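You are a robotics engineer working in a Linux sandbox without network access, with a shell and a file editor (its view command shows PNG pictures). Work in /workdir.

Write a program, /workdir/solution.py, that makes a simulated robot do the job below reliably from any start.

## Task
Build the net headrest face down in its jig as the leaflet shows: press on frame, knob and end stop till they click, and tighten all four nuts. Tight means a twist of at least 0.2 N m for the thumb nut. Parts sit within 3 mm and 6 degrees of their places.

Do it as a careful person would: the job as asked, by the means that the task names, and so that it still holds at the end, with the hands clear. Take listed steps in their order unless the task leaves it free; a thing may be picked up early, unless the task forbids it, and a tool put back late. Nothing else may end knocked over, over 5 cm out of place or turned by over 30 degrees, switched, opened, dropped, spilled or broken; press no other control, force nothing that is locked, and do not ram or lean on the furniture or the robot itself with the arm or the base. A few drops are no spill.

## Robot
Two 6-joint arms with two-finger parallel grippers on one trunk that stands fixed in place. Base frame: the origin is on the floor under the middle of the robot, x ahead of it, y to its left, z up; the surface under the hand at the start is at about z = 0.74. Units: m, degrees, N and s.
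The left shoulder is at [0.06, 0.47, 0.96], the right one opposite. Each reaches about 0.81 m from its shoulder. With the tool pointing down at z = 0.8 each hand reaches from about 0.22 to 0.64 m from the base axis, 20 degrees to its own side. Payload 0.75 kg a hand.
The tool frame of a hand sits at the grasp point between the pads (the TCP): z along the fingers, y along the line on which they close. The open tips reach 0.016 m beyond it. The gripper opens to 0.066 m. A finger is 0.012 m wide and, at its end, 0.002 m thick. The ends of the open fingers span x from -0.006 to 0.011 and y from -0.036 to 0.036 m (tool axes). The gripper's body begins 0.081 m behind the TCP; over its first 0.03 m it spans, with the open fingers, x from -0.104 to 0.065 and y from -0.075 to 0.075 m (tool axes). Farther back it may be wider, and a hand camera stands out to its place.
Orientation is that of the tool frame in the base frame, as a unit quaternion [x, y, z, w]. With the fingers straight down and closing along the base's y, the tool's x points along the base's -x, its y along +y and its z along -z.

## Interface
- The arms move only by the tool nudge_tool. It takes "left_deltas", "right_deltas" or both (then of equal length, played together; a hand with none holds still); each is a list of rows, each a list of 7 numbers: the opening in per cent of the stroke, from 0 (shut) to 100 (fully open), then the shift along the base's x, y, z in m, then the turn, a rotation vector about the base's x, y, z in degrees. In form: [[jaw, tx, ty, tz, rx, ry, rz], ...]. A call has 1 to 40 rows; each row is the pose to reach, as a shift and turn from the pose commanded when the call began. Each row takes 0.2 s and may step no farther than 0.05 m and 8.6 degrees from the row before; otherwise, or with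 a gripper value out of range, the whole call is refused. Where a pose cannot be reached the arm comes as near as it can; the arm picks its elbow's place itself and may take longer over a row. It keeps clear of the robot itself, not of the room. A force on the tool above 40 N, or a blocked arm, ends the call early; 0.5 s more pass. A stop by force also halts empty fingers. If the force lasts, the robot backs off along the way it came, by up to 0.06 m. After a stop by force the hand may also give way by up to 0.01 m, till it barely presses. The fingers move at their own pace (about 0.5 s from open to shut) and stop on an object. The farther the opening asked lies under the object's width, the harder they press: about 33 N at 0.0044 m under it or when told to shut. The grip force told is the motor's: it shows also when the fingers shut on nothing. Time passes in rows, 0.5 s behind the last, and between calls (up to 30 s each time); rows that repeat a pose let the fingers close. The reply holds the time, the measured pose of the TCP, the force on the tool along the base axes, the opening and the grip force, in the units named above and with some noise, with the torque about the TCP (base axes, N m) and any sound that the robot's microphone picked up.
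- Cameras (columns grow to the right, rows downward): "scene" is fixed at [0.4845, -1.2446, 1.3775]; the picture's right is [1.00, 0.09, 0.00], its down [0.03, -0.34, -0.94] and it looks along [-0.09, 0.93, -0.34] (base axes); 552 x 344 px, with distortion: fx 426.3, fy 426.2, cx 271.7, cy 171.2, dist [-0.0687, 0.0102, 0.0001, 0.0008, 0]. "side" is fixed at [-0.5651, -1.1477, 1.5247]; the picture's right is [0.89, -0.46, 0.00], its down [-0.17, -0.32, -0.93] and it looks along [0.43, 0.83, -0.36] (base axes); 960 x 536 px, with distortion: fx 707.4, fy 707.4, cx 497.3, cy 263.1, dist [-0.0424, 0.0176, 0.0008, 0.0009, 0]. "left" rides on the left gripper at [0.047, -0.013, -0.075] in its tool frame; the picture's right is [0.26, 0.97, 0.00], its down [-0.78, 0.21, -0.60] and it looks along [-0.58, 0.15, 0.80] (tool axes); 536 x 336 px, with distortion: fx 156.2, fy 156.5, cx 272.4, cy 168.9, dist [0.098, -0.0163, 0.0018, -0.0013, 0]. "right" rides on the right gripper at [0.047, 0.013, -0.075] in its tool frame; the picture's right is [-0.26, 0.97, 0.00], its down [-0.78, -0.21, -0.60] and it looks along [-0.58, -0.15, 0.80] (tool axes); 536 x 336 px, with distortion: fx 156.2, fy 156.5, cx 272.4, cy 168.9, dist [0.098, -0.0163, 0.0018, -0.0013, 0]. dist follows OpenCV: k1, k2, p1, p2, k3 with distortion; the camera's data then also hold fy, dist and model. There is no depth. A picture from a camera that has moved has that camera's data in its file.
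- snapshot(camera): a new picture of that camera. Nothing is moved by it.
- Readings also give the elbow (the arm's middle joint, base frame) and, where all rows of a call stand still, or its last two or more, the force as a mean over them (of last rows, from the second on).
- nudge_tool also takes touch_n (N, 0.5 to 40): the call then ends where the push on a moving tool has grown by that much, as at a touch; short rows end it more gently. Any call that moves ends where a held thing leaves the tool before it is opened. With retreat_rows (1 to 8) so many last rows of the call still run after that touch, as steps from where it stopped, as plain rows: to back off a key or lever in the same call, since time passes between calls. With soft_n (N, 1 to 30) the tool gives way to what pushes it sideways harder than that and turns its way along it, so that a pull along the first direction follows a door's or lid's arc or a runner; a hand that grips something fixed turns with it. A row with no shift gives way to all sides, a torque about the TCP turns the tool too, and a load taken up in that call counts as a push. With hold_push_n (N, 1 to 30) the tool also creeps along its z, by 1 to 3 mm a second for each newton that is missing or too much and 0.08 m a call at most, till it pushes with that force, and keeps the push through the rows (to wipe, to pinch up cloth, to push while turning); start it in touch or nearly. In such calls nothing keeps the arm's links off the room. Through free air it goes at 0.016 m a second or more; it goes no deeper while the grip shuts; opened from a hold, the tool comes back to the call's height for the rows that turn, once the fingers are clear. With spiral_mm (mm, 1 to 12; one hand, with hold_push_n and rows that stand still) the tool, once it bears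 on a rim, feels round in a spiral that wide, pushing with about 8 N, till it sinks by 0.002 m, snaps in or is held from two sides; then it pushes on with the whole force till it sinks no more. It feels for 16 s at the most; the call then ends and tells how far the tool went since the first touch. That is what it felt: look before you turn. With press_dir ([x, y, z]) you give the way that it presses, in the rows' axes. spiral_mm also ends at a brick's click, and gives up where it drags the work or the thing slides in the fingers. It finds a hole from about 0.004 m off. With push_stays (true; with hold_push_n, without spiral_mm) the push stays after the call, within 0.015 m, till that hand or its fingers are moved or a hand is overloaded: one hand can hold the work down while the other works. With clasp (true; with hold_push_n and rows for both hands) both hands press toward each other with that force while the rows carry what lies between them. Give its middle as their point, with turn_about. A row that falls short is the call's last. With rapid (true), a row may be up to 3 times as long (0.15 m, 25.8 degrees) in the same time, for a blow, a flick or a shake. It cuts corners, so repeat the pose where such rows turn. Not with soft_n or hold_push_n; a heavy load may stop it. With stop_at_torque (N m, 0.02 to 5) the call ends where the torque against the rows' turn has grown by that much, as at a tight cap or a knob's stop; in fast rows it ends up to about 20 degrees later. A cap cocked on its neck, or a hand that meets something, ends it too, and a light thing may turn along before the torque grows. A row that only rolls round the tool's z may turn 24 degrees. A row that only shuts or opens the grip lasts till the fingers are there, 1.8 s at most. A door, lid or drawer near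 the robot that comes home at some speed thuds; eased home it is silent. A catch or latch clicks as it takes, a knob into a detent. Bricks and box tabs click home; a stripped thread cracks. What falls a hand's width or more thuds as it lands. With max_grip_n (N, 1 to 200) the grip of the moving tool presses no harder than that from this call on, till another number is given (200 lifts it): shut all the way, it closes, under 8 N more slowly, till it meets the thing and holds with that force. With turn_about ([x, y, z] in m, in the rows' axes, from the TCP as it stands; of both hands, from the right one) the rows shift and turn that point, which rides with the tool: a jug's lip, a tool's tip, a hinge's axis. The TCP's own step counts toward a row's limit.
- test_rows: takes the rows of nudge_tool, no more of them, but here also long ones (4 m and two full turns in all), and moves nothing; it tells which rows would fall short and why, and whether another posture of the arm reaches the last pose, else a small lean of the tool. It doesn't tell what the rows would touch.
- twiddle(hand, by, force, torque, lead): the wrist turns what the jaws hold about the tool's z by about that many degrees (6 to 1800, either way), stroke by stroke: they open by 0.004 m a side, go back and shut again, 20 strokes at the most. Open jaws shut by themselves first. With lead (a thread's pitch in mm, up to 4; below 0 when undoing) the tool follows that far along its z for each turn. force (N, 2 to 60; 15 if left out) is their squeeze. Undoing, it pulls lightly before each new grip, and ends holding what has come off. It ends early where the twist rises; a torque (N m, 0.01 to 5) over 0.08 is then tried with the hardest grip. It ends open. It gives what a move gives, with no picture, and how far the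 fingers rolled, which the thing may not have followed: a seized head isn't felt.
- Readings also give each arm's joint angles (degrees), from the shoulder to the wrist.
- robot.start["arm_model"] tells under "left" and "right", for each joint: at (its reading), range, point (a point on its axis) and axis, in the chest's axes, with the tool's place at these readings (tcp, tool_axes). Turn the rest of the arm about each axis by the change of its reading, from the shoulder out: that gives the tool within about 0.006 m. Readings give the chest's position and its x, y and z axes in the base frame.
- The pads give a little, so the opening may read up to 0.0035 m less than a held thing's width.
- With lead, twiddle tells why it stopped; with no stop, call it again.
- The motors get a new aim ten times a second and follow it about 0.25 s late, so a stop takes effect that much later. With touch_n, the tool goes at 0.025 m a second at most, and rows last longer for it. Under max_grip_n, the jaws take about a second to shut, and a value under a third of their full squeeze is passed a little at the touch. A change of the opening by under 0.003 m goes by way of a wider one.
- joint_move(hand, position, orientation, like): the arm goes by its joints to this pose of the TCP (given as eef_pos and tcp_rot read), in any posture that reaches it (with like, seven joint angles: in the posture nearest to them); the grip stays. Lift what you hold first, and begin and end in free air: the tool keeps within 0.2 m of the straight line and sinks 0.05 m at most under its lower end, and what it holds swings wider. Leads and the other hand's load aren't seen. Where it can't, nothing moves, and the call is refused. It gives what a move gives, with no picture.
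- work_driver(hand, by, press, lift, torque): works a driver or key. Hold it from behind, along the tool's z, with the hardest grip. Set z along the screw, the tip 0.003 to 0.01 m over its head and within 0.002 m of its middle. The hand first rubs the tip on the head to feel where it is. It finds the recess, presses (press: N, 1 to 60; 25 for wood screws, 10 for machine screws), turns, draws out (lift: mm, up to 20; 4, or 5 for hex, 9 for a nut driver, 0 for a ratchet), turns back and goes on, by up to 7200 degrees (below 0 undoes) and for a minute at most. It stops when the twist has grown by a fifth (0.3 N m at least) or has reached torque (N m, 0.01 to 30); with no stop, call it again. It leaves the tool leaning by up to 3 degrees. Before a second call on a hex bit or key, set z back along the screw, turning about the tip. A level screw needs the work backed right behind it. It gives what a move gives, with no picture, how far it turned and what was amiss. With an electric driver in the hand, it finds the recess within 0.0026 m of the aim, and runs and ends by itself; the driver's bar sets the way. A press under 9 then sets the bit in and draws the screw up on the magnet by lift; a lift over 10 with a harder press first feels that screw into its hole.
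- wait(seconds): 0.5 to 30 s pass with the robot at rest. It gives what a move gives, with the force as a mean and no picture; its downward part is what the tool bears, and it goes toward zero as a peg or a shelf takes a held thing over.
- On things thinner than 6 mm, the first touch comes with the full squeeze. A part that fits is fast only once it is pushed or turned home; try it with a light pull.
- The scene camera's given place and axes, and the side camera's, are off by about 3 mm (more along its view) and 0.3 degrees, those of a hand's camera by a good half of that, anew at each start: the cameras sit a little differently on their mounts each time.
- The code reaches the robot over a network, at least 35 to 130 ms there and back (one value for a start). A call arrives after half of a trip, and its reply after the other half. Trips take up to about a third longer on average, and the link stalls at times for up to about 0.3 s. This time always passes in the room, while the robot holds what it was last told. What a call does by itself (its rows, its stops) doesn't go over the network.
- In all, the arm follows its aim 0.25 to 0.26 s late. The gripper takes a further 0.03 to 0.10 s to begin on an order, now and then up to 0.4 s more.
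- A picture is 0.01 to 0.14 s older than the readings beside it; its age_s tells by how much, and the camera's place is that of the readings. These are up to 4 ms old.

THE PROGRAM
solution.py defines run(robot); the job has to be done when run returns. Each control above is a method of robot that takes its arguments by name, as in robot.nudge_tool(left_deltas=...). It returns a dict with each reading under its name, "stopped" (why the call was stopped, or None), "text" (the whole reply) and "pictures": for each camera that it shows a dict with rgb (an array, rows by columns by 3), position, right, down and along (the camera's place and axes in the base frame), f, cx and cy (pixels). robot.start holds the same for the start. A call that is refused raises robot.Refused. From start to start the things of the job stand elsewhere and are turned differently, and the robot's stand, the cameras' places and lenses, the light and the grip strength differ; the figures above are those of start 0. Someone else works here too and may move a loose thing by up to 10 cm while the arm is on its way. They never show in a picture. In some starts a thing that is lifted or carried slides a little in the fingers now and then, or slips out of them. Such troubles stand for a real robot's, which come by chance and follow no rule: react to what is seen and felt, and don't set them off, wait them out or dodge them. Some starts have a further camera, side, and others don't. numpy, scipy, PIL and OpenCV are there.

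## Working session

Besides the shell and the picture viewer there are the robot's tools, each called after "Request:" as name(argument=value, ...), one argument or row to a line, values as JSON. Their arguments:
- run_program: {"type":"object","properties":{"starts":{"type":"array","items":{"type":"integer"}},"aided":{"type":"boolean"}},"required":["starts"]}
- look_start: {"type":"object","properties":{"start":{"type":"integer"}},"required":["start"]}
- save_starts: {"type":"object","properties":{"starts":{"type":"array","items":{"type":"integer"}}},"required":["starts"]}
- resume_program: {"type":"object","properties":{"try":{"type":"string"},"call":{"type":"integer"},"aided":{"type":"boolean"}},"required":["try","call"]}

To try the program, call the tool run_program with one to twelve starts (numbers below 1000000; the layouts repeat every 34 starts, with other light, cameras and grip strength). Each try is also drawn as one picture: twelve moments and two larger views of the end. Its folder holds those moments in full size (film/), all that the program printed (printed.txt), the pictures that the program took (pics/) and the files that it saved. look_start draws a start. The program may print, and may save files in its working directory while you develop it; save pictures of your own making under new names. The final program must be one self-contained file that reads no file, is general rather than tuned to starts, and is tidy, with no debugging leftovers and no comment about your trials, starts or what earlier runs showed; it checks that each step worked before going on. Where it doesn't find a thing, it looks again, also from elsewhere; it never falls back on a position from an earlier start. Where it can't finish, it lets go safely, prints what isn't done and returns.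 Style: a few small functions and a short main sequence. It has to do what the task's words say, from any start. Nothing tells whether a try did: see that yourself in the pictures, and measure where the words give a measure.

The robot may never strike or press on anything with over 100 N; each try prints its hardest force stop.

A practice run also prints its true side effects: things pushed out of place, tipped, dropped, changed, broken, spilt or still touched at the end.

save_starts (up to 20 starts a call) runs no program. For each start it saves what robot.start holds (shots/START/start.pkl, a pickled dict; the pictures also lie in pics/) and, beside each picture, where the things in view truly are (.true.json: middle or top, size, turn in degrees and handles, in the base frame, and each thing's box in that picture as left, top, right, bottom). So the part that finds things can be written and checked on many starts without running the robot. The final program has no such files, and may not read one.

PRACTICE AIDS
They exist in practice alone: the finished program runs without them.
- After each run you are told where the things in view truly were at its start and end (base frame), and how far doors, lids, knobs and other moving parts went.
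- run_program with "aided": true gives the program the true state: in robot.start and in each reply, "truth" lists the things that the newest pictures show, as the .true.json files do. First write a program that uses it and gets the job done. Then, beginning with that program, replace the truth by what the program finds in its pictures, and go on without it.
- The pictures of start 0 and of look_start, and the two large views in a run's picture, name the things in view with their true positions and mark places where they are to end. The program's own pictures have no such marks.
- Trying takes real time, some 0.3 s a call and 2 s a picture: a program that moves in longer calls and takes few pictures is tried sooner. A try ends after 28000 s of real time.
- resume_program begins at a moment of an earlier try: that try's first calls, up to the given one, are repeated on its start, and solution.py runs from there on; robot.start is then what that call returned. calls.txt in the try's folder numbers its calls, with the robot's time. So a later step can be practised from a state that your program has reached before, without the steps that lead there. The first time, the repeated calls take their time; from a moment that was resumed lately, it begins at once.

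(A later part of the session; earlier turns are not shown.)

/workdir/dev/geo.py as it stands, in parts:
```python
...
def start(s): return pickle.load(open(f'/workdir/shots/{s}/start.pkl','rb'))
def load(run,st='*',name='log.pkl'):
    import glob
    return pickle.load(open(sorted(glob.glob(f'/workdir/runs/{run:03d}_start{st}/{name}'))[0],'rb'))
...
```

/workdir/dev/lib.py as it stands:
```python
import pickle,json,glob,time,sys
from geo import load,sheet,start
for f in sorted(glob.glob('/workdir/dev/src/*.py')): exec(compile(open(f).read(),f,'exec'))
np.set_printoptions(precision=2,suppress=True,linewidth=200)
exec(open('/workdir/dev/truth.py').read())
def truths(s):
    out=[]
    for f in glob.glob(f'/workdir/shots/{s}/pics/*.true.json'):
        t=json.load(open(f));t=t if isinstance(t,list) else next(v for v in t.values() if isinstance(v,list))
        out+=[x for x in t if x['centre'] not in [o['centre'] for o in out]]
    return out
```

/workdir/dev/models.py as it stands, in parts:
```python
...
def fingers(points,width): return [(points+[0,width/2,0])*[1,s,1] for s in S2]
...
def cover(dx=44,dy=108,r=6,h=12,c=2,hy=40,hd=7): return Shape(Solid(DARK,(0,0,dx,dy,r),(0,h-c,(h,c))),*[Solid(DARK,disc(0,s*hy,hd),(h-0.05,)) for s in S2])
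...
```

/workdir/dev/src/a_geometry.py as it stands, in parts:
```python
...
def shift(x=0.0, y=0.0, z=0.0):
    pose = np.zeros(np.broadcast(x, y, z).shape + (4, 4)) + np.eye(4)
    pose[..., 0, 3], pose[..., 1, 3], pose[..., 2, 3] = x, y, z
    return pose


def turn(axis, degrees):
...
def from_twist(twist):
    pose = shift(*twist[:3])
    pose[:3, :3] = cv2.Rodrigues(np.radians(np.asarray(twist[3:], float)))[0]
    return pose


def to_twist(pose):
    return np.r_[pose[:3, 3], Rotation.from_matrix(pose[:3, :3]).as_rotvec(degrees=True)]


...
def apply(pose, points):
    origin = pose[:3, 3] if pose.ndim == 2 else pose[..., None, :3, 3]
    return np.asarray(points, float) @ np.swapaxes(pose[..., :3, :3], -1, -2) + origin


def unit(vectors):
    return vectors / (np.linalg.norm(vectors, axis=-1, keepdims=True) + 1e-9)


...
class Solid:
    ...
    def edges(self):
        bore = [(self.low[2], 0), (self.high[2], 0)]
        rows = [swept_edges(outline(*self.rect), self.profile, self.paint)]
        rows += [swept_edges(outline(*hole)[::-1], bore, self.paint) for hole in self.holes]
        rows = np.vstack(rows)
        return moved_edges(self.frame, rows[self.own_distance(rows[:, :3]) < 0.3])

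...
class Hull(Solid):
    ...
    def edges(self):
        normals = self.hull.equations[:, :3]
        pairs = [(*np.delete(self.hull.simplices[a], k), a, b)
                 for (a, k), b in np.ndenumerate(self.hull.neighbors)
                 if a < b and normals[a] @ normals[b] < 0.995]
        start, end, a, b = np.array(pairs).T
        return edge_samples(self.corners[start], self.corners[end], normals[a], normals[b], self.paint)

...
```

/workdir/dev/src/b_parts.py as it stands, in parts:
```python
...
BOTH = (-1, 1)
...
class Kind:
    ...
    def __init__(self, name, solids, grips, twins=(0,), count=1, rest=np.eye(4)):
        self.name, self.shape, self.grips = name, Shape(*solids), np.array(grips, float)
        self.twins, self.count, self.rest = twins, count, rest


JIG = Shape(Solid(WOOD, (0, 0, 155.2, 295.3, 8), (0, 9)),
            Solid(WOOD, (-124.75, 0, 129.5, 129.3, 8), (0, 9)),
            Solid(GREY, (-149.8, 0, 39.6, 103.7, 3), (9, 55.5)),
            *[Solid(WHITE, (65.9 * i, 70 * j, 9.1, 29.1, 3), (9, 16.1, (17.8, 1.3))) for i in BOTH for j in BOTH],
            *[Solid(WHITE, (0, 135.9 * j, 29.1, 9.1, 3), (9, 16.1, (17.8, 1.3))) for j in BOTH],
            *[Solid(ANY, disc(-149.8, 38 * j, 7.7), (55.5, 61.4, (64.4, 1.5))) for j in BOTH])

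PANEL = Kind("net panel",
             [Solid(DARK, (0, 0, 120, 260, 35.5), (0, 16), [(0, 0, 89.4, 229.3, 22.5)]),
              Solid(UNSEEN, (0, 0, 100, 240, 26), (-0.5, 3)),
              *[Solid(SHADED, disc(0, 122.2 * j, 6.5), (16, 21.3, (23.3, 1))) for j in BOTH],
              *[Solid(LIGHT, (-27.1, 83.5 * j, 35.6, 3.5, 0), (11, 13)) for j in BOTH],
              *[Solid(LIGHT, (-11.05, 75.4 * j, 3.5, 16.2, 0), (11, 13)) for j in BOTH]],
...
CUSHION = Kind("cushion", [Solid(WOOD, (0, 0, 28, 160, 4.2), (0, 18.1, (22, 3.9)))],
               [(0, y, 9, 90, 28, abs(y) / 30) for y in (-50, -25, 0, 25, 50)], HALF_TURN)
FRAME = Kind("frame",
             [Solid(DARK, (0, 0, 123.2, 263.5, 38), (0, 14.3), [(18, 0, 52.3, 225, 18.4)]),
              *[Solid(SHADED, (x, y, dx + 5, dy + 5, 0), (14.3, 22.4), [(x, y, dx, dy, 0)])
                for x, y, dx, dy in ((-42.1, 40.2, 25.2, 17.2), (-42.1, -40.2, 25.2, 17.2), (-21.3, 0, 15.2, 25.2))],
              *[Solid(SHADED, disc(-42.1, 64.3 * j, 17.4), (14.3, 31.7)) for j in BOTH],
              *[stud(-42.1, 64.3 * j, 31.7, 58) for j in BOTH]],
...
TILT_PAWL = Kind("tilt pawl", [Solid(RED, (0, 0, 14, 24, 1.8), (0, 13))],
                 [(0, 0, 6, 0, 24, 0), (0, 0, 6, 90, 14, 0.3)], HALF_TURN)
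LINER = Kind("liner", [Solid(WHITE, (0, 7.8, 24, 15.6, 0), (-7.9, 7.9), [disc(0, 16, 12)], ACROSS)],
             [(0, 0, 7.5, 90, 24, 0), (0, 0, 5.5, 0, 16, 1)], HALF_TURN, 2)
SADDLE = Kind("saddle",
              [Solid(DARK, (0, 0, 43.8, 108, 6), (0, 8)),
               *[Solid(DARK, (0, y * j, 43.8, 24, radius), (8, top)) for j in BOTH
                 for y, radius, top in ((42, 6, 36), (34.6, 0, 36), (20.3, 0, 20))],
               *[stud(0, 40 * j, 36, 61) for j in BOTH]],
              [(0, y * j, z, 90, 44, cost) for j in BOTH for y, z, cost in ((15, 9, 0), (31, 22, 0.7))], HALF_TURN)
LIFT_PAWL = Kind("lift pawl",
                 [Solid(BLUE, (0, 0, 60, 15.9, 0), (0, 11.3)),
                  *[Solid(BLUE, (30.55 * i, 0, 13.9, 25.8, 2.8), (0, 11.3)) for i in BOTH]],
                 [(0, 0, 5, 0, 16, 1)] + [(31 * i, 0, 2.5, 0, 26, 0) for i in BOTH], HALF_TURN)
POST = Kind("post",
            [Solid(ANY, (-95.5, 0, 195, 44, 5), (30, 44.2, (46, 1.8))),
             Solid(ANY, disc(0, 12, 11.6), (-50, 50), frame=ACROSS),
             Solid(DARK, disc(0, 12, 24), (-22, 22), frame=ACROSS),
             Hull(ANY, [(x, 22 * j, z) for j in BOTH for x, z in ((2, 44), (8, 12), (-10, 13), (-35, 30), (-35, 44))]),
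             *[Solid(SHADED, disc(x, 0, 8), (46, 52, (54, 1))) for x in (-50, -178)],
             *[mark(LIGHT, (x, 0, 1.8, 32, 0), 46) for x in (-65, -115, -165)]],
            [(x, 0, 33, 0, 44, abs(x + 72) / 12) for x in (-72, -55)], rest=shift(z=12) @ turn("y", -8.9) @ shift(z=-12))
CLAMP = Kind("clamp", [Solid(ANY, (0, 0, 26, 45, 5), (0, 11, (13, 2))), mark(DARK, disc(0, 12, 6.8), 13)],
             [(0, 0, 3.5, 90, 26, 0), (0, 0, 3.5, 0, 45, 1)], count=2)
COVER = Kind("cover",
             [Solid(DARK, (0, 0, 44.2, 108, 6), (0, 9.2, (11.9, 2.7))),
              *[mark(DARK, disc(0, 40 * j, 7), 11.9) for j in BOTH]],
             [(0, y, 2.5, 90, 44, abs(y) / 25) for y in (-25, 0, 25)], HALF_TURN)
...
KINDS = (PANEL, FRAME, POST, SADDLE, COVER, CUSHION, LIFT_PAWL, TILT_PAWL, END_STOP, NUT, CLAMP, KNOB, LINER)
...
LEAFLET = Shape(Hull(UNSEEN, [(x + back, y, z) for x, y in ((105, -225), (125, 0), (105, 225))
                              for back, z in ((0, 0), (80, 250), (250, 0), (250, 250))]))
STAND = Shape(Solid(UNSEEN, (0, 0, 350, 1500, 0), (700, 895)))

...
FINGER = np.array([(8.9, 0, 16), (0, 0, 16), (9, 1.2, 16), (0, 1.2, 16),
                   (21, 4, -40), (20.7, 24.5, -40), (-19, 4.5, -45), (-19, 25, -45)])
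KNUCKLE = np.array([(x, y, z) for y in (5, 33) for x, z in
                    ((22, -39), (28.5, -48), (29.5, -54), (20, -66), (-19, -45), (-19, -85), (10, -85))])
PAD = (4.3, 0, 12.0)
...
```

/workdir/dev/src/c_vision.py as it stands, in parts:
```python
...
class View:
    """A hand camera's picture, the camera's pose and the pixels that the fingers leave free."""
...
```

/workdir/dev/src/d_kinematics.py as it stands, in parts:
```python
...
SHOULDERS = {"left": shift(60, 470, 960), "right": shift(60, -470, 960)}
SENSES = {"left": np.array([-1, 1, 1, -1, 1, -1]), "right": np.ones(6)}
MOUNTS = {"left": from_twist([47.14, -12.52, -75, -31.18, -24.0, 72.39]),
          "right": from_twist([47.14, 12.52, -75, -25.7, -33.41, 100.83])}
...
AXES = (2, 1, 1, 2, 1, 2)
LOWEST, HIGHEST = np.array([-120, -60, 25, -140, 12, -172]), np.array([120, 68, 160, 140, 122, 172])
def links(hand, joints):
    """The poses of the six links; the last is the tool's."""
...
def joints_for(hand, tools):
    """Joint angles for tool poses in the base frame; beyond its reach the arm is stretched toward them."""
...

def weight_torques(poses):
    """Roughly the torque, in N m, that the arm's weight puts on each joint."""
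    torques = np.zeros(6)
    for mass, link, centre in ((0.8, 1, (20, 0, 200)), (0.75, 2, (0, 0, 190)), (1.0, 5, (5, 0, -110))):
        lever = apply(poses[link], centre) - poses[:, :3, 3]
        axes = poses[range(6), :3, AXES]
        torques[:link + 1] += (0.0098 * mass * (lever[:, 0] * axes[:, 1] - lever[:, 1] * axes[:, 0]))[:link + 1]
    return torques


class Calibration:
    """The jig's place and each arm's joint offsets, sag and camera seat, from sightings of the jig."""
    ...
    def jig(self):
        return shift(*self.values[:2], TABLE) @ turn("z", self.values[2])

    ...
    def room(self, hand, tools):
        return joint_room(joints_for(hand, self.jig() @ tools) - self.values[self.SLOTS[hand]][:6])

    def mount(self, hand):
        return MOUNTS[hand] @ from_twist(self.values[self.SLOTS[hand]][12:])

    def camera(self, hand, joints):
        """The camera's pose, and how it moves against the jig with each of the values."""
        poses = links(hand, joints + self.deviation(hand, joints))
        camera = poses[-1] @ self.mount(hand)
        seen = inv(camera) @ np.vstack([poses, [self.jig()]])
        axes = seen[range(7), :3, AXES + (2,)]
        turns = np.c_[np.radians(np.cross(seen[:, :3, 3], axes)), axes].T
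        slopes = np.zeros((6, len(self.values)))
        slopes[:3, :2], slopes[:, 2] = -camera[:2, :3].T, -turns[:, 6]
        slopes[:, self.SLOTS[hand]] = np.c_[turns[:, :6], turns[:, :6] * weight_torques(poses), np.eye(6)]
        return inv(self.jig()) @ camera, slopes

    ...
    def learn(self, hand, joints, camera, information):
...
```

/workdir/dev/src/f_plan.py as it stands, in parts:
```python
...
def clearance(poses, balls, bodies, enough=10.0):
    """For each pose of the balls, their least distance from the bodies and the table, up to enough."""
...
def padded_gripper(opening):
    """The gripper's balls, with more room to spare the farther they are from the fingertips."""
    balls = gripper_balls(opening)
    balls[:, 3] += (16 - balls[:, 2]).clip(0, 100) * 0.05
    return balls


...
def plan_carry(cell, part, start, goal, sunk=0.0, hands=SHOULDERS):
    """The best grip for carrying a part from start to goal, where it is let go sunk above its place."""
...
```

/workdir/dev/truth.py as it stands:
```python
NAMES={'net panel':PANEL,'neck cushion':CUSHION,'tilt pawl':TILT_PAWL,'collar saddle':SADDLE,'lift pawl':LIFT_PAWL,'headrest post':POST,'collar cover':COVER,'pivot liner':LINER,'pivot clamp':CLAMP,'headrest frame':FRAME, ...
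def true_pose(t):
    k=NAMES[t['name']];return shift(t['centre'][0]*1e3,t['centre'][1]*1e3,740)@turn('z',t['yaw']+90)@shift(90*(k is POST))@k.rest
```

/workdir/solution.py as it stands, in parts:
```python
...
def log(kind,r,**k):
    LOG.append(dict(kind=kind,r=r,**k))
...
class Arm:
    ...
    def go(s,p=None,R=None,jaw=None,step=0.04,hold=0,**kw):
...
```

```bash
cd /workdir/dev; python - <<'E'
import re
p='src/b_parts.py';s=open(p).read()
s=s.replace("(0, 0, 350, 1500, 0), (700, 895)","(0, 0, 350, 1500, 0), (700, 840)")
s=s.replace("[(x, 0, 33, 0, 44, abs(x + 72) / 12) for x in (-72, -55)], rest=","[(x, 0, 33, 0, 44, abs(x + 72) / 12) for x in (-72, -62, -50)],\n            rest=")
s=s.replace("""        self.twins, self.count, self.rest = twins, count, rest
""","""        self.twins, self.count, self.rest = twins, count, rest
        points = self.shape.edges[:, :3]
        points = points[np.unique(np.rint(points / 14), axis=0, return_index=True)[1]]
        self.balls = np.c_[points, np.full(len(points), 3.0)]
""")
open(p,'w').write(s)
p='src/d_kinematics.py';s=open(p).read()
s=s.replace('''def weight_torques(poses):''','''def turn_slopes(poses, axes, frame):
    """How frame moves, in its own axes, for a degree round an axis of each pose."""
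    seen = inv(frame) @ poses
    axes = seen[range(len(axes)), :3, axes]
    return np.c_[np.radians(np.cross(seen[:, :3, 3], axes)), axes].T


def weight_torques(poses):''')
s=s.replace('''        seen = inv(camera) @ np.vstack([poses, [self.jig()]])
        axes = seen[range(7), :3, AXES + (2,)]
        turns = np.c_[np.radians(np.cross(seen[:, :3, 3], axes)), axes].T
''','''        turns = turn_slopes(np.vstack([poses, [self.jig()]]), AXES + (2,), camera)
''')
open(p,'w').write(s)
E
cat > src/e_arm.py <<'E'
# ---------------------------------------------------------------- arms

STROKE = 66.3
PARKED = np.array([0.0, -35, 125, 0, 80, 0])


def told_camera(picture):
    pose = shift(*np.multiply(picture["position"], 1000))
    pose[:3, :3] = np.transpose([picture["right"], picture["down"], picture["along"]])
    return pose


def offset(start, end):
    """The shift and the turn, along fixed axes, that lead from one pose to another."""
    return np.r_[(end - start)[:3, 3], to_twist(end @ inv(start))[3:]]


def between(start, end, shares):
    way = offset(start, end)
    poses = np.array([from_twist(share * way) @ start for share in shares])
    poses[:, :3, 3] = start[:3, 3] + np.outer(shares, way[:3])
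    return poses


def steps_to(start, end, length, angle=8.0):
    way = offset(start, end)
    count = 1 + int(max(np.linalg.norm(way[:3]) / length, np.linalg.norm(way[3:]) / angle))
    return between(start, end, np.arange(1, count + 1) / count)


class Arm:
    """An arm whose commands lead its soft joints by their sag and friction."""

    SAG = np.array([(0.015, -0.09, -0.145, 0.01, -0.035, 0), (0, -0.125, -0.07, -0.1, -0.23, 0)])
    FRICTION = np.array([(0.135, 0.17, 0.415, 0.14, 0.185, 0.095), (0, 0.075, -0.01, 0, -0.05, 0)])

    def __init__(self, robot, hand, calibration):
        self.robot, self.hand, self.calibration = robot, hand, calibration
        self.held, self.grip, self.jaws, self.trim = None, None, STROKE, np.zeros(6)
        self.read(robot.start)
        camera, tool = told_camera(self.picture()), links(hand, self.joints)[-1]
        self.camera_shift = shift(*(tool @ MOUNTS[hand] - camera)[:3, 3])
        self.camera_seat = inv(self.camera_shift @ camera) @ tool
        self.take_aim()

    def read(self, reply):
        joints = np.delete(reply[f"{self.hand}_joint angles"], 2) * SENSES[self.hand]
        told = shift(*np.multiply(reply[f"{self.hand}_eef_pos"], 1000))
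        told[:3, :3] = Rotation.from_quat(reply[f"{self.hand}_tcp_rot"]).as_matrix()
        poses = links(self.hand, joints)
        slopes = turn_slopes(poses, AXES, poses[-1])
        self.set_joints(joints + np.linalg.solve(slopes.T @ slopes + np.eye(6),
                                                 slopes.T @ to_twist(inv(poses[-1]) @ told)))
        self.opening, self.reply = 1000 * reply[f"{self.hand}_width"], reply

    def set_joints(self, joints):
        self.joints = joints
        if self.held:
            self.held.pose = self.tool() @ inv(self.grip)

    def tool(self):
        return self.calibration.tool(self.hand, self.joints)

    def picture(self):
        return self.robot.snapshot(camera=self.hand)["pictures"][self.hand]

    def view(self):
        picture = self.picture()
        self.set_joints(joints_for(self.hand, self.camera_shift @ told_camera(picture) @ self.camera_seat))
        view = View(picture, self.tool() @ self.calibration.mount(self.hand))
        for points, side in itertools.product((FINGER, KNUCKLE), BOTH):
            view.cover(apply(self.tool(), (points + [0, self.opening / 2, 0]) * [1, side, 1]))
        return view

    def command(self, joints, sense):
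        """The pose to ask for so that the joints, turning in the given senses, come to these angles."""
        torques = weight_torques(links(self.hand, joints))
        lead = self.SAG[0] + self.SAG[1] * torques + sense * (self.FRICTION[0] + self.FRICTION[1] * abs(torques))
        joints = joints + lead + self.trim
        return links(self.hand, joints.clip(LOWEST - [0, 0, 8, 9, 5, 2.5], HIGHEST + [0, 1.5, 9, 9, 3.5, 2.5]))[-1]

    def take_aim(self):
        """Makes the commanded pose a known one, without going anywhere."""
        self.aim = self.command(self.joints, 0)
        self.read(self.robot.joint_move(
            hand=self.hand, position=(self.aim[:3, 3] / 1000).tolist(), like=self.reply[f"{self.hand}_joint angles"],
            orientation=Rotation.from_matrix(self.aim[:3, :3]).as_quat().tolist()))

    def send(self, aims, **options):
        aims = np.vstack([steps_to(a, b, 49, 8.5) for a, b in zip([self.aim, *aims], aims)])
        for first in range(0, len(aims), 40):
            rows = [[min(100 * self.jaws / STROKE, 100), *offset(self.aim, aim) / [1000, 1000, 1000, 1, 1, 1]]
                    for aim in aims[first:first + 40]]
            self.read(self.robot.nudge_tool(**{f"{self.hand}_deltas": np.array(rows).tolist()}, **options))
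            self.aim = aims[first + len(rows) - 1]
            if self.reply["stopped"] or "out of reach" in self.reply["text"]:
                self.take_aim()
                return False
        return True

    def follow(self, path, free=True):
        """Runs through joint postures; in free air, learns from how far off the last one it ends."""
        sense, aims = np.zeros(6), []
        for before, joints in zip([self.joints, *path], path):
            sense = (sense + (joints - before) / 0.06).clip(-1, 1)
            aims.append(self.command(joints, sense))
        arrived = self.send(aims + aims[-1:])
        if arrived and free:
            self.trim += 0.25 * (path[-1] - self.joints).clip(-1, 1)
        return arrived

    def glide(self, *tools, step=15.0, free=True):
        """Moves the tool along straight lines, by step in each row."""
        poses = np.vstack([steps_to(a, b, step, 6) for a, b in zip([self.tool(), *tools], tools)])
        return self.follow([self.calibration.joints(self.hand, pose) for pose in poses], free)

    def settle(self, tool, within=0.7, tries=4):
        for _ in range(tries):
            error = offset(self.tool(), tool)
            if np.linalg.norm(error * [1, 1, 0.4, 0.5, 0.5, 0.5]) < within:
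                break
            self.glide(tool)

    def set_jaws(self, opening):
        self.jaws = opening
        self.send([self.command(self.joints, 0)] * 3)


E
cat >> src/f_plan.py <<'E'
def plan_path(cell, arm, goal):
    """Joint postures that lead the arm, and what it holds, to the goal posture with room to spare."""
    calibration, hand = cell.calibration, arm.hand
    balls = padded_gripper(max(arm.opening, arm.jaws))
    if arm.held:
        own = arm.held.kind.balls
        balls = np.vstack([balls, np.c_[apply(inv(arm.grip), own[:, :3]), own[:, 3]]])
    ends, bodies = [calibration.tool(hand, joints) for joints in (arm.joints, goal)], cell.obstacles(arm.held)
    lowest = [(apply(tool, balls[:, :3])[:, 2] - balls[:, 3]).min() for tool in ends]
    best, best_gap = None, -np.inf
    for height, fold in ((40, 0), (85, 0), (115, 0), (145, 0), (115, 12), (145, 12), (145, 25), (145, 40)):
        up, down = ([calibration.joints(hand, shift(z=lift) @ tool).clip(LOWEST, HIGHEST)
                     for lift in np.linspace(0, height - low, 2 + int(height - low) // 35)[1:]] if low < height else []
                    for tool, low in zip(ends, lowest))
        first, last = [arm.joints, *up][-1], [goal, *down][-1]
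        turned = np.abs(last - first)
        shares = np.linspace(0, 1, 3 + int(max(turned[:3].max() / 4, turned.max() / 8, fold / 4)))[1:, None]
        swing = first + shares * (last - first) + np.sin(np.pi * shares) * fold * np.array([0, -1, 1.2, 0, -0.2, 0])
        swing = swing.clip(LOWEST, HIGHEST)
        gaps = clearance(np.array([calibration.tool(hand, joints) for joints in (first, *swing)]), balls, bodies, 20)
        gap = gaps[1:-1].min() - gaps[[0, -1]].min().clip(12)
        if gap > best_gap + 1:
            best, best_gap = [*up, *swing[:-1], *down[::-1], goal], gap
        if gap > -1:
            break
    return best[:-1] + [0.25 * best[-2] + 0.75 * goal, goal]


E
cat > src/g_cell.py <<'E'
# ---------------------------------------------------------------- the work cell

class Trouble(Exception):
    """A step that didn't work."""


class Part:
    def __init__(self, kind, pose):
        self.kind, self.pose, self.placed = kind, pose, False

    def body(self):
        return self.kind.shape, self.pose


class Cell:
    """The arms and what is known of the jig and the parts."""

    def __init__(self, robot):
        self.calibration, self.parts = Calibration(), []
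        self.jig = Part(JIG, np.eye(4))
        self.arms = {hand: Arm(robot, hand, self.calibration) for hand in SHOULDERS}

    def bodies(self, *without):
        return [part.body() for part in (self.jig, *self.parts) if part not in without]

    def obstacles(self, part):
        return self.bodies(part) + [(LEAFLET, np.eye(4)), (STAND, inv(self.calibration.jig()))]

    def park(self, arm):
        if np.abs(arm.joints - PARKED).max() > 5:
            arm.follow(plan_path(self, arm, PARKED))

    def travel(self, arm, tool):
        for other in self.arms.values():
            if other is not arm:
                self.park(other)
        if not arm.follow(plan_path(self, arm, self.calibration.joints(arm.hand, tool).clip(LOWEST, HIGHEST))):
            raise Trouble(f"the {arm.hand} arm was stopped on its way")

    def look(self, arm):
        """Takes a picture, and improves the calibration by what it shows of the jig."""
        view, doubt = arm.view(), self.calibration.doubt(arm.hand, arm.joints)
        reach = int(np.clip(3 + 8 * np.sqrt(np.trace(doubt[3:, 3:])), 4, 30))
        move, share, information = fit(view, [self.jig.body()], view.pose,
                                       2 * doubt + np.diag([1, 1, 1, 0.1, 0.1, 0.1]), self.bodies(self.jig), reach)
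        if share > 0.55:
            self.calibration.learn(arm.hand, arm.joints, inv(move) @ view.pose, information)
            view.pose = arm.tool() @ self.calibration.mount(arm.hand)
            arm.set_joints(arm.joints)
        return view

    def locate(self, view, part, doubt, pivot=None, reach=8):
        """Where the picture shows a part, and the share of its outline that it shows there."""
        pivot = shift(*apply(part.pose, part.kind.middle)) if pivot is None else pivot
        move, share, _ = fit(view, [part.body()], pivot, doubt, self.bodies(part), reach)
        return move @ part.pose, share


E
cat > src/i_build.py <<'E'
# ---------------------------------------------------------------- handling

def flat_doubt(shift_by, turn_by):
    return np.array([shift_by, shift_by, 0.01, 0.01, 0.01, turn_by])


def track_held(cell, arm, view, slide=1.0):
    """Measures how the held part sits in the fingers."""
    part = arm.held
    doubt = np.array([slide, 0.5, 0.5 * slide, 0.7, 2 * slide, 1.0])
    part.pose, share = cell.locate(view, part, doubt, arm.tool() @ shift(*PAD))
    arm.grip = inv(part.pose) @ arm.tool()
    return share


def pick_up(cell, part, plan):
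    arm = cell.arms[plan.hand]
    arm.jaws, part.pose = plan.opening, plan.start
    clear = apply(part.pose, part.kind.shape.edges[:, :3])[:, 2].max() - apply(part.pose @ plan.grip, PAD)[2] + 10
    cell.travel(arm, shift(z=clear + 30) @ part.pose @ plan.grip)
    part.pose, share = cell.locate(cell.look(arm), part, flat_doubt(5, 4), reach=16)
    if share < 0.4:
        raise Trouble(f"the {part.kind.name} isn't where it was")
    arm.glide(shift(z=clear) @ part.pose @ plan.grip)
    part.pose, share = cell.locate(cell.look(arm), part, flat_doubt(1.5, 1.5))
    if share < 0.4:
        raise Trouble(f"the {part.kind.name} isn't where it was")
    arm.settle(shift(z=clear) @ part.pose @ plan.grip, 2)
    arm.glide(part.pose @ plan.grip, step=7)
    arm.settle(part.pose @ plan.grip, 1.2, 2)
    arm.set_jaws(0)
    if abs(arm.opening + 1.5 - plan.width) > 3.5:
        raise Trouble(f"the fingers missed the {part.kind.name}")
    arm.held, arm.grip = part, inv(part.pose) @ arm.tool()
    part.pose, share = cell.locate(cell.look(arm), part, flat_doubt(1.2, 1.5))
    arm.grip = inv(part.pose) @ arm.tool()
    arm.glide(shift(z=30) @ arm.tool(), step=10)
    track_held(cell, arm, cell.look(arm))
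    return arm


def let_go(arm):
    arm.held = None
    arm.set_jaws(arm.opening + 8)
    arm.glide(shift(z=35) @ arm.tool(), step=10)


class Seat:
    """Where a part goes on its base, how far above that it first meets its guides and where it is let go."""

    def __init__(self, kind, base, pose, entry, sunk=0.0):
        self.kind, self.base, self.pose, self.entry, self.sunk = kind, base, pose, entry, sunk


SEATS = [Seat(PANEL, JIG, shift(0, 0, 9), 9),
         Seat(CUSHION, PANEL, shift(-28.7, 0, 3), 13, 5),
         Seat(FRAME, PANEL, shift(0, 0, 16), 9),
         Seat(TILT_PAWL, FRAME, shift(-21.3, 0, 14.3), 8, 3),
         *[Seat(LINER, FRAME, shift(-42.1, 40.2 * j, 14.3), 8, 3.5) for j in BOTH],
         Seat(SADDLE, JIG, shift(-149.8, 0, 55.5), 9),
         Seat(LIFT_PAWL, SADDLE, shift(0, 0, 8), 12),
         Seat(POST, FRAME, shift(-42.1, 0, 20.5), 16),
         *[Seat(CLAMP, FRAME, shift(-42.1, 52.3 * j, 31.7) @ turn("z", 90 - 90 * j), 26.3) for j in BOTH],
         Seat(COVER, SADDLE, shift(0, 0, 36), 25)]


def sight(cell, arm, base, place):
    """The tool pose that puts the held part at its place on the base, from a picture of both."""
    view = cell.look(arm)
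    track_held(cell, arm, view)
    pose, _ = cell.locate(view, base, [1, 1, 0.4, 0.15, 0.15, 0.5], base.pose @ place, 6)
    return pose @ place @ arm.grip


def fit_part(cell, seat):
    base = next(part for part in (cell.jig, *cell.parts) if part.kind is seat.base)
    plans = {part: plan_carry(cell, part, part.pose, base.pose @ seat.pose, seat.sunk)
             for part in cell.parts if part.kind is seat.kind and not part.placed}
    part = min(plans, key=lambda part: plans[part].cost)
    plan = plans[part]
    if not plan.hand:
        raise Trouble(f"no grip on the {part.kind.name}")
    place = inv(base.pose) @ plan.goal
    arm = pick_up(cell, part, plan)
    cell.travel(arm, shift(z=seat.entry + 30) @ base.pose @ place @ arm.grip)
    goal = sight(cell, arm, base, place)
    for attempt in range(6):
        arm.glide(shift(z=seat.entry + 4) @ goal, step=8)
        goal = sight(cell, arm, base, place)
        arm.settle(shift(z=seat.entry + 3) @ goal)
        arm.glide(shift(z=max(seat.sunk, seat.entry - 7)) @ goal, step=3, free=False)
        note('in', offset(goal, arm.tool()))
        if offset(goal, arm.tool())[2] < seat.entry - 3:
            break
    arm.glide(shift(z=seat.sunk - (0 if seat.sunk else 2)) @ goal, step=4, free=False)
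    note('down', offset(goal, arm.tool()))
    note('seen', offset(sight(cell, arm, base, place), arm.tool()))
    let_go(arm)
    part.pose, part.placed = base.pose @ seat.pose, True
    view = cell.look(arm)
    pose, share = cell.locate(view, part, [1.5, 1.5, 2, 2, 2, 1.5])
    note('rest', offset(part.pose, pose), share)
    part.pose, share = cell.locate(view, part, flat_doubt(1, 1))


E
sed -i 's/^JIG = Shape(Solid(WOOD, (0, 0, 155.2, 295.3, 8), (0, 9)),/JIG = Kind("jig",\n           [Solid(WOOD, (0, 0, 155.2, 295.3, 8), (0, 9)),/; s/(55.5, 61.4, (64.4, 1.5))) for j in BOTH\])$/(55.5, 61.4, (64.4, 1.5))) for j in BOTH]], [])/' src/b_parts.py
sed -i 's/^        points = self.shape.edges\[:, :3\]$/        self.middle, points = (self.shape.low + self.shape.high) \/ 2, self.shape.edges[:, :3]/' src/b_parts.py
cat > tail.py <<'E'

# ---- dev only
import pickle, time, os, sys, traceback, glob
np.set_printoptions(precision=1,suppress=True,linewidth=200)
DEV=dict(calls=0,truth=[],clock=0,cell=None)
_LOG=open('log.pkl','wb');_TXT=open('notes.txt','w')
def dump(**k): pickle.dump(dict(call=DEV['calls'],**k),_LOG);_LOG.flush()
def fmt(a): return f'{a:.2f}' if isinstance(a,(float,np.floating)) else '['+' '.join(f'{x:.1f}' for x in a)+']' if isinstance(a,np.ndarray) and a.ndim==1 else str(a)
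def note(*a,show=False):
    s=f"{DEV['calls']} {DEV['clock']:.0f}s "+' '.join(map(fmt,a));_TXT.write(s+'\n');_TXT.flush()
    if show: print(s)
class Proxy:
    def __init__(s,r): s._r=r;s.start=r.start;s.Refused=r.Refused
    def __getattr__(s,n):
        if n.startswith('_'): raise AttributeError(n)
        def f(**k):
            try: r=getattr(s._r,n)(**k)
            except s.Refused as e: note('REFUSED',n,str(e)[:300]);raise
            DEV['calls']+=1;DEV['clock']=r.get('clock',DEV['clock'])
            if n=='snapshot' and r.get('truth'): DEV['truth']=r['truth']
            d={a:b for a,b in r.items() if a!='pictures'}
            dump(kind=n,args=k,r=d)
            extra=[l for l in r['text'].split('\n') if l and not l.startswith(('left','right','chest','clock'))]
            if n!='snapshot' and (r['stopped'] or extra): note('REPLY',n,r['stopped'],'|',' '.join(extra)[:400])
            return r
        return f
_fit=fit
def _name(shape): return next(k.name for k in (JIG,*KINDS) if k.shape is shape)
def fit(view,bodies,pivot,doubt,others=(),reach=8):
    out=_fit(view,bodies,pivot,doubt,others,reach)
    dump(kind='fit',pic=getattr(view,'call',None),pose=view.pose,bodies=[(_name(s),p) for s,p in bodies],others=[(_name(s),p) for s,p in others],pivot=pivot,doubt=doubt,reach=reach,move=out[0],share=out[1],by=[f.name for f in traceback.extract_stack()[-5:-1]])
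    return out
_view=Arm.view
def view_(s):
    v=_view(s);v.call=DEV['calls']
    dump(kind='view',hand=s.hand,joints=s.joints,opening=s.opening,tool=s.tool(),pose=v.pose,focal=v.focal,centre=v.centre,lens=v.lens,jig=s.calibration.jig(),png=cv2.imencode('.png',v.rgb.astype('u1'),[16,1])[1],free=cv2.imencode('.png',v.free)[1])
    return v
Arm.view=view_
_follow=Arm.follow
def follow_(s,path,free=True,*a,**k):
    q0,trim=s.joints,s.trim.copy();r=_follow(s,path,free,*a,**k)
    dump(kind='follow',hand=s.hand,q0=q0,path=np.array(path),q=s.joints,aim=s.aim,trim=trim,free=free,held=s.held and s.held.kind.name,err=offset(s.calibration.tool(s.hand,path[-1]),s.tool()),tool=s.tool(),opening=s.opening)
    return r
Arm.follow=follow_
class _P(pickle.Pickler):
    def persistent_id(s,o):
        if isinstance(o,Proxy): return 'robot'
        if isinstance(o,Kind): return 'K'+o.name
        if isinstance(o,type) and globals().get(o.__name__) is o and o.__module__==Arm.__module__: return 'C'+o.__name__
class _U(pickle.Unpickler):
    def persistent_load(s,i):
        return DEV['robot'] if i=='robot' else globals()[i[1:]] if i[0]=='C' else next(k for k in (JIG,*KINDS) if k.name==i[1:])
def checkpoint(cell,step):
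    with open(f"state_{DEV['calls']}.pkl",'wb') as f: _P(f).dump((cell,step,DEV['calls']))
    note('== step',step,SEATS[step].kind.name if step<len(SEATS) else '','cpu %.0f'%time.process_time())
def restore(run,call):
    cell,step,DEV['calls']=_U(open(f'/workdir/runs/{run}/state_{call}.pkl','rb')).load();return cell,step
def tell_truth(cell,kind):
    for t in DEV['truth']:
        if NAMES[t['name']] is kind: note('truth',np.array(t['centre'])*1e3-[*cell.true_jig,740],t['yaw']+90,t['tilt'],np.array(t['foot_top_z'])*1e3-740)
_run=run
def run(robot):
    DEV['robot']=Proxy(robot)
    try: _run(DEV['robot'])
    except Exception: note(traceback.format_exc()[-700:],show=True)
    note('end cpu %.0f'%time.process_time())
E
cat > main1.py <<'E'
def look_poses(cell, hand):
    out=[]
    for x,y,z,yaw,tilt in itertools.product((-200,-120,-40),(-90,0,90),(130,200),(-90,-45,0,45,90),(-30,-10,10,30)):
        out.append(shift(x,y,z)@turn('z',yaw)@turn('y',180-tilt))
    out=np.array(out); out=out[cell.calibration.room(hand,out)>6]
    cam=out@MOUNTS[hand]; to=unit(np.array([-60,0,10])-cam[:,:3,3])
    out=out[(to*cam[:,:3,2]).sum(1)>0.88]
    return out[clearance(out,padded_gripper(66),cell.obstacles(None),40)>39]
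def boot(robot):
    cell=Cell(robot);T=robot.start['truth']
    cell.true_jig=np.array([t for t in T if t['name']=='headrest post'][0]['centre'][:2])*1e3+[45,400]
    cell.calibration.values[:2]=cell.calibration.guess[:2]=cell.true_jig
    cell.parts=[Part(NAMES[t['name']],inv(cell.calibration.jig())@true_pose(t)) for t in T]
    for arm in cell.arms.values():
        for k in range(7):
            P=look_poses(cell,arm.hand)
            if k==0: P=P[P[:,2,3]>150]; score=[-np.linalg.norm(offset(p,shift(-160,0,200)@turn('y',190))) for p in P]
            else:
                P=P[k::5];Q=[cell.calibration.joints(arm.hand,p) for p in P]
                score=[np.log(np.linalg.det(cell.calibration.doubt(arm.hand,q)))-np.abs(q-arm.joints).max()/60 for q in Q]
            cell.travel(arm,P[np.argmax(score)]);cell.look(arm)
        note(arm.hand,len(cell.calibration.sightings),cell.calibration.values[:3],cell.calibration.values[cell.calibration.SLOTS[arm.hand]][:6])
    return cell
def run(robot):
    cell,first=restore(*RESUME) if RESUME else (boot(robot),0)
    for step in range(first,min(LAST,len(SEATS))):
        checkpoint(cell,step)
        fit_part(cell,SEATS[step]);tell_truth(cell,SEATS[step].kind)
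    checkpoint(cell,step+1)
E
cat > mk.sh <<'E'
#!/bin/bash
# mk.sh main.py "RESUME=None;LAST=3"
cd /workdir/dev; (cat src/*.py truth.py; echo "RESUME=None;LAST=99;$2"; [ -n "$1" ] && cat $1; cat tail.py) > ../solution.py; python -m py_compile ../solution.py
E
chmod +x mk.sh; ./mk.sh main1.py "LAST=3"; python -c "
from lib import *
print(JIG.balls.shape,PANEL.balls.shape,links('left',PARKED)[-1])"
```

```text
(276, 4) (168, 4) [[  -0.98    0.      0.17  271.4 ]
 [   0.      1.      0.    470.  ]
 [  -0.17    0.     -0.98 1043.14]
 [   0.      0.      0.      1.  ]]
```

Request:
run_program(
  starts=[0,16],
  aided=true,
)

```text
start 0: the program ran to its end; ended at 179 s after 116 calls; force stops 0; side effects: none; picture: runs/012_start0/film.png
truly, at the start (base frame, m): net panel middle [0.517, 0.246, 0.751], turned 175.0 degrees; neck cushion middle [0.587, -0.334, 0.751], turned 6.0 degrees; tilt pawl middle [0.453, -0.32, 0.747], turned -170.0 degrees; collar saddle middle [0.567, -0.22, 0.77], turned -177.0 degrees; lift pawl middle [0.375, -0.315, 0.746], turned -100.0 degrees; headrest post middle [0.483, -0.425, 0.752], turned -90.0 degrees; collar cover middle [0.34, -0.241, 0.746], turned 6.0 degrees; pivot liner middle [0.299, -0.144, 0.748], turned 83.0 degrees; pivot clamp middle [0.401, 0.102, 0.747], turned -97.0 degrees; pivot liner middle [0.28, -0.098, 0.748], turned -54.0 degrees; pivot clamp middle [0.349, 0.095, 0.746], turned -94.0 degrees; headrest frame middle [0.55, 0.426, 0.769], turned 170.0 degrees; coat knob middle [0.309, 0.165, 0.754], turned 44.0 degrees; end stop middle [0.325, -0.395, 0.747], turned 102.0 degrees; thumb nut middle [0.272, 0.11, 0.747], turned 143.0 degrees; thumb nut middle [0.404, -0.111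, 0.747], turned 82.0 degrees
truly, at the end (base frame, m): net panel middle [0.53, -0.029, 0.761], turned -90.0 degrees; neck cushion middle [0.502, -0.029, 0.763], turned 90.0 degrees; tilt pawl middle [0.453, -0.32, 0.747], turned -170.0 degrees; collar saddle middle [0.567, -0.22, 0.77], turned -177.0 degrees; lift pawl middle [0.375, -0.315, 0.746], turned -100.0 degrees; headrest post middle [0.483, -0.425, 0.752], turned -90.0 degrees; collar cover middle [0.34, -0.241, 0.746], turned 6.0 degrees; pivot liner middle [0.299, -0.144, 0.748], turned 83.0 degrees; pivot clamp middle [0.401, 0.102, 0.747], turned -97.0 degrees; pivot liner middle [0.28, -0.098, 0.748], turned -54.0 degrees; pivot clamp middle [0.349, 0.095, 0.746], turned -94.0 degrees; headrest frame middle [0.55, 0.426, 0.769], turned 170.0 degrees; coat knob middle [0.309, 0.165, 0.754], turned 44.0 degrees; end stop middle [0.325, -0.395, 0.747], turned 102.0 degrees; thumb nut middle [0.272, 0.11, 0.747], turned 143.0 degrees; thumb nut middle [0.404, -0.111, 0.747], turned 82.0 degrees
116 179s Traceback (most recent call last):
  File "solution.py", line 1084, in run
    try: _run(DEV['robot'])
         ~~~~^^^^^^^^^^^^^^
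  File "solution.py", line 1019, in run
    fit_part(cell,SEATS[step]);tell_truth(cell,SEATS[step].kind)
    ~~~~~~~~^^^^^^^^^^^^^^^^^^
  File "solution.py", line 964, in fit_part
    raise Trouble(f"no grip on the {part.kind.name}")
<run_path>.Trouble: no grip on the frame

start 16: the program ran to its end; ended at 147 s after 91 calls; force stops 0; side effects: none; picture: runs/012_start16/film.png
truly, at the start (base frame, m): net panel middle [0.43, 0.328, 0.751], turned 1.0 degrees; neck cushion middle [0.402, -0.224, 0.751], turned 174.0 degrees; tilt pawl middle [0.623, -0.411, 0.747], turned -80.0 degrees; collar saddle middle [0.56, -0.154, 0.77], turned -47.0 degrees; lift pawl middle [0.275, -0.4, 0.746], turned -56.0 degrees; headrest post middle [0.433, -0.325, 0.752], turned -90.0 degrees; collar cover middle [0.348, -0.117, 0.746], turned -60.0 degrees; pivot liner middle [0.214, -0.174, 0.748], turned -168.0 degrees; pivot clamp middle [0.365, 0.167, 0.746], turned 160.0 degrees; pivot liner middle [0.273, 0.082, 0.748], turned 165.0 degrees; pivot clamp middle [0.244, 0.181, 0.746], turned 43.0 degrees; headrest frame middle [0.404, 0.533, 0.769], turned 162.0 degrees; coat knob middle [0.303, -0.023, 0.754], turned -7.0 degrees; end stop middle [0.251, -0.114, 0.747], turned 75.0 degrees; thumb nut middle [0.262, -0.162, 0.747], turned -111.0 degrees; thumb nut middle [0.243, 0.341, 0.747], turned -6.0 degrees
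truly, at the end (base frame, m): net panel middle [0.479, 0.071, 0.761], turned -90.0 degrees; neck cushion middle [0.402, -0.224, 0.751], turned 174.0 degrees; tilt pawl middle [0.623, -0.411, 0.747], turned -80.0 degrees; collar saddle middle [0.56, -0.154, 0.77], turned -47.0 degrees; lift pawl middle [0.275, -0.4, 0.746], turned -56.0 degrees; headrest post middle [0.433, -0.325, 0.752], turned -90.0 degrees; collar cover middle [0.348, -0.117, 0.746], turned -60.0 degrees; pivot clamp middle [0.365, 0.167, 0.746], turned 160.0 degrees; pivot liner middle [0.273, 0.082, 0.748], turned 165.0 degrees; headrest frame middle [0.404, 0.533, 0.769], turned 162.0 degrees; coat knob middle [0.303, -0.023, 0.754], turned -7.0 degrees; thumb nut middle [0.253, -0.333, 0.747], turned -178.0 degrees; leaflet middle [0.731, 0.092, 0.873], turned -91.0 degrees; chair leg middle [0.251, -0.75, 0.759], turned 90.0 degrees; chair leg middle [0.324, -0.753, 0.759], turned 91.0 degrees; chair leg middle [0.178, -0.753, 0.759], turned 89.0 degrees
91 146s Traceback (most recent call last):
  File "solution.py", line 1084, in run
    try: _run(DEV['robot'])
         ~~~~^^^^^^^^^^^^^^
  File "solution.py", line 1019, in run
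    fit_part(cell,SEATS[step]);tell_truth(cell,SEATS[step].kind)
                               ~~~~~~~~~~^^^^^^^^^^^^^^^^^^^^^^^
  File "solution.py", line 1080, in tell_truth
    if NAMES[t['name']] is kind: note('truth',np.array(t['centre'])*1e3-[*cell.true_jig,740],t['yaw']+90,t['tilt'],np.array(t['foot_top_z'])*1e3-740)
       ~~~~~^^^^^^^^^^^
KeyError: 'leaflet'
```

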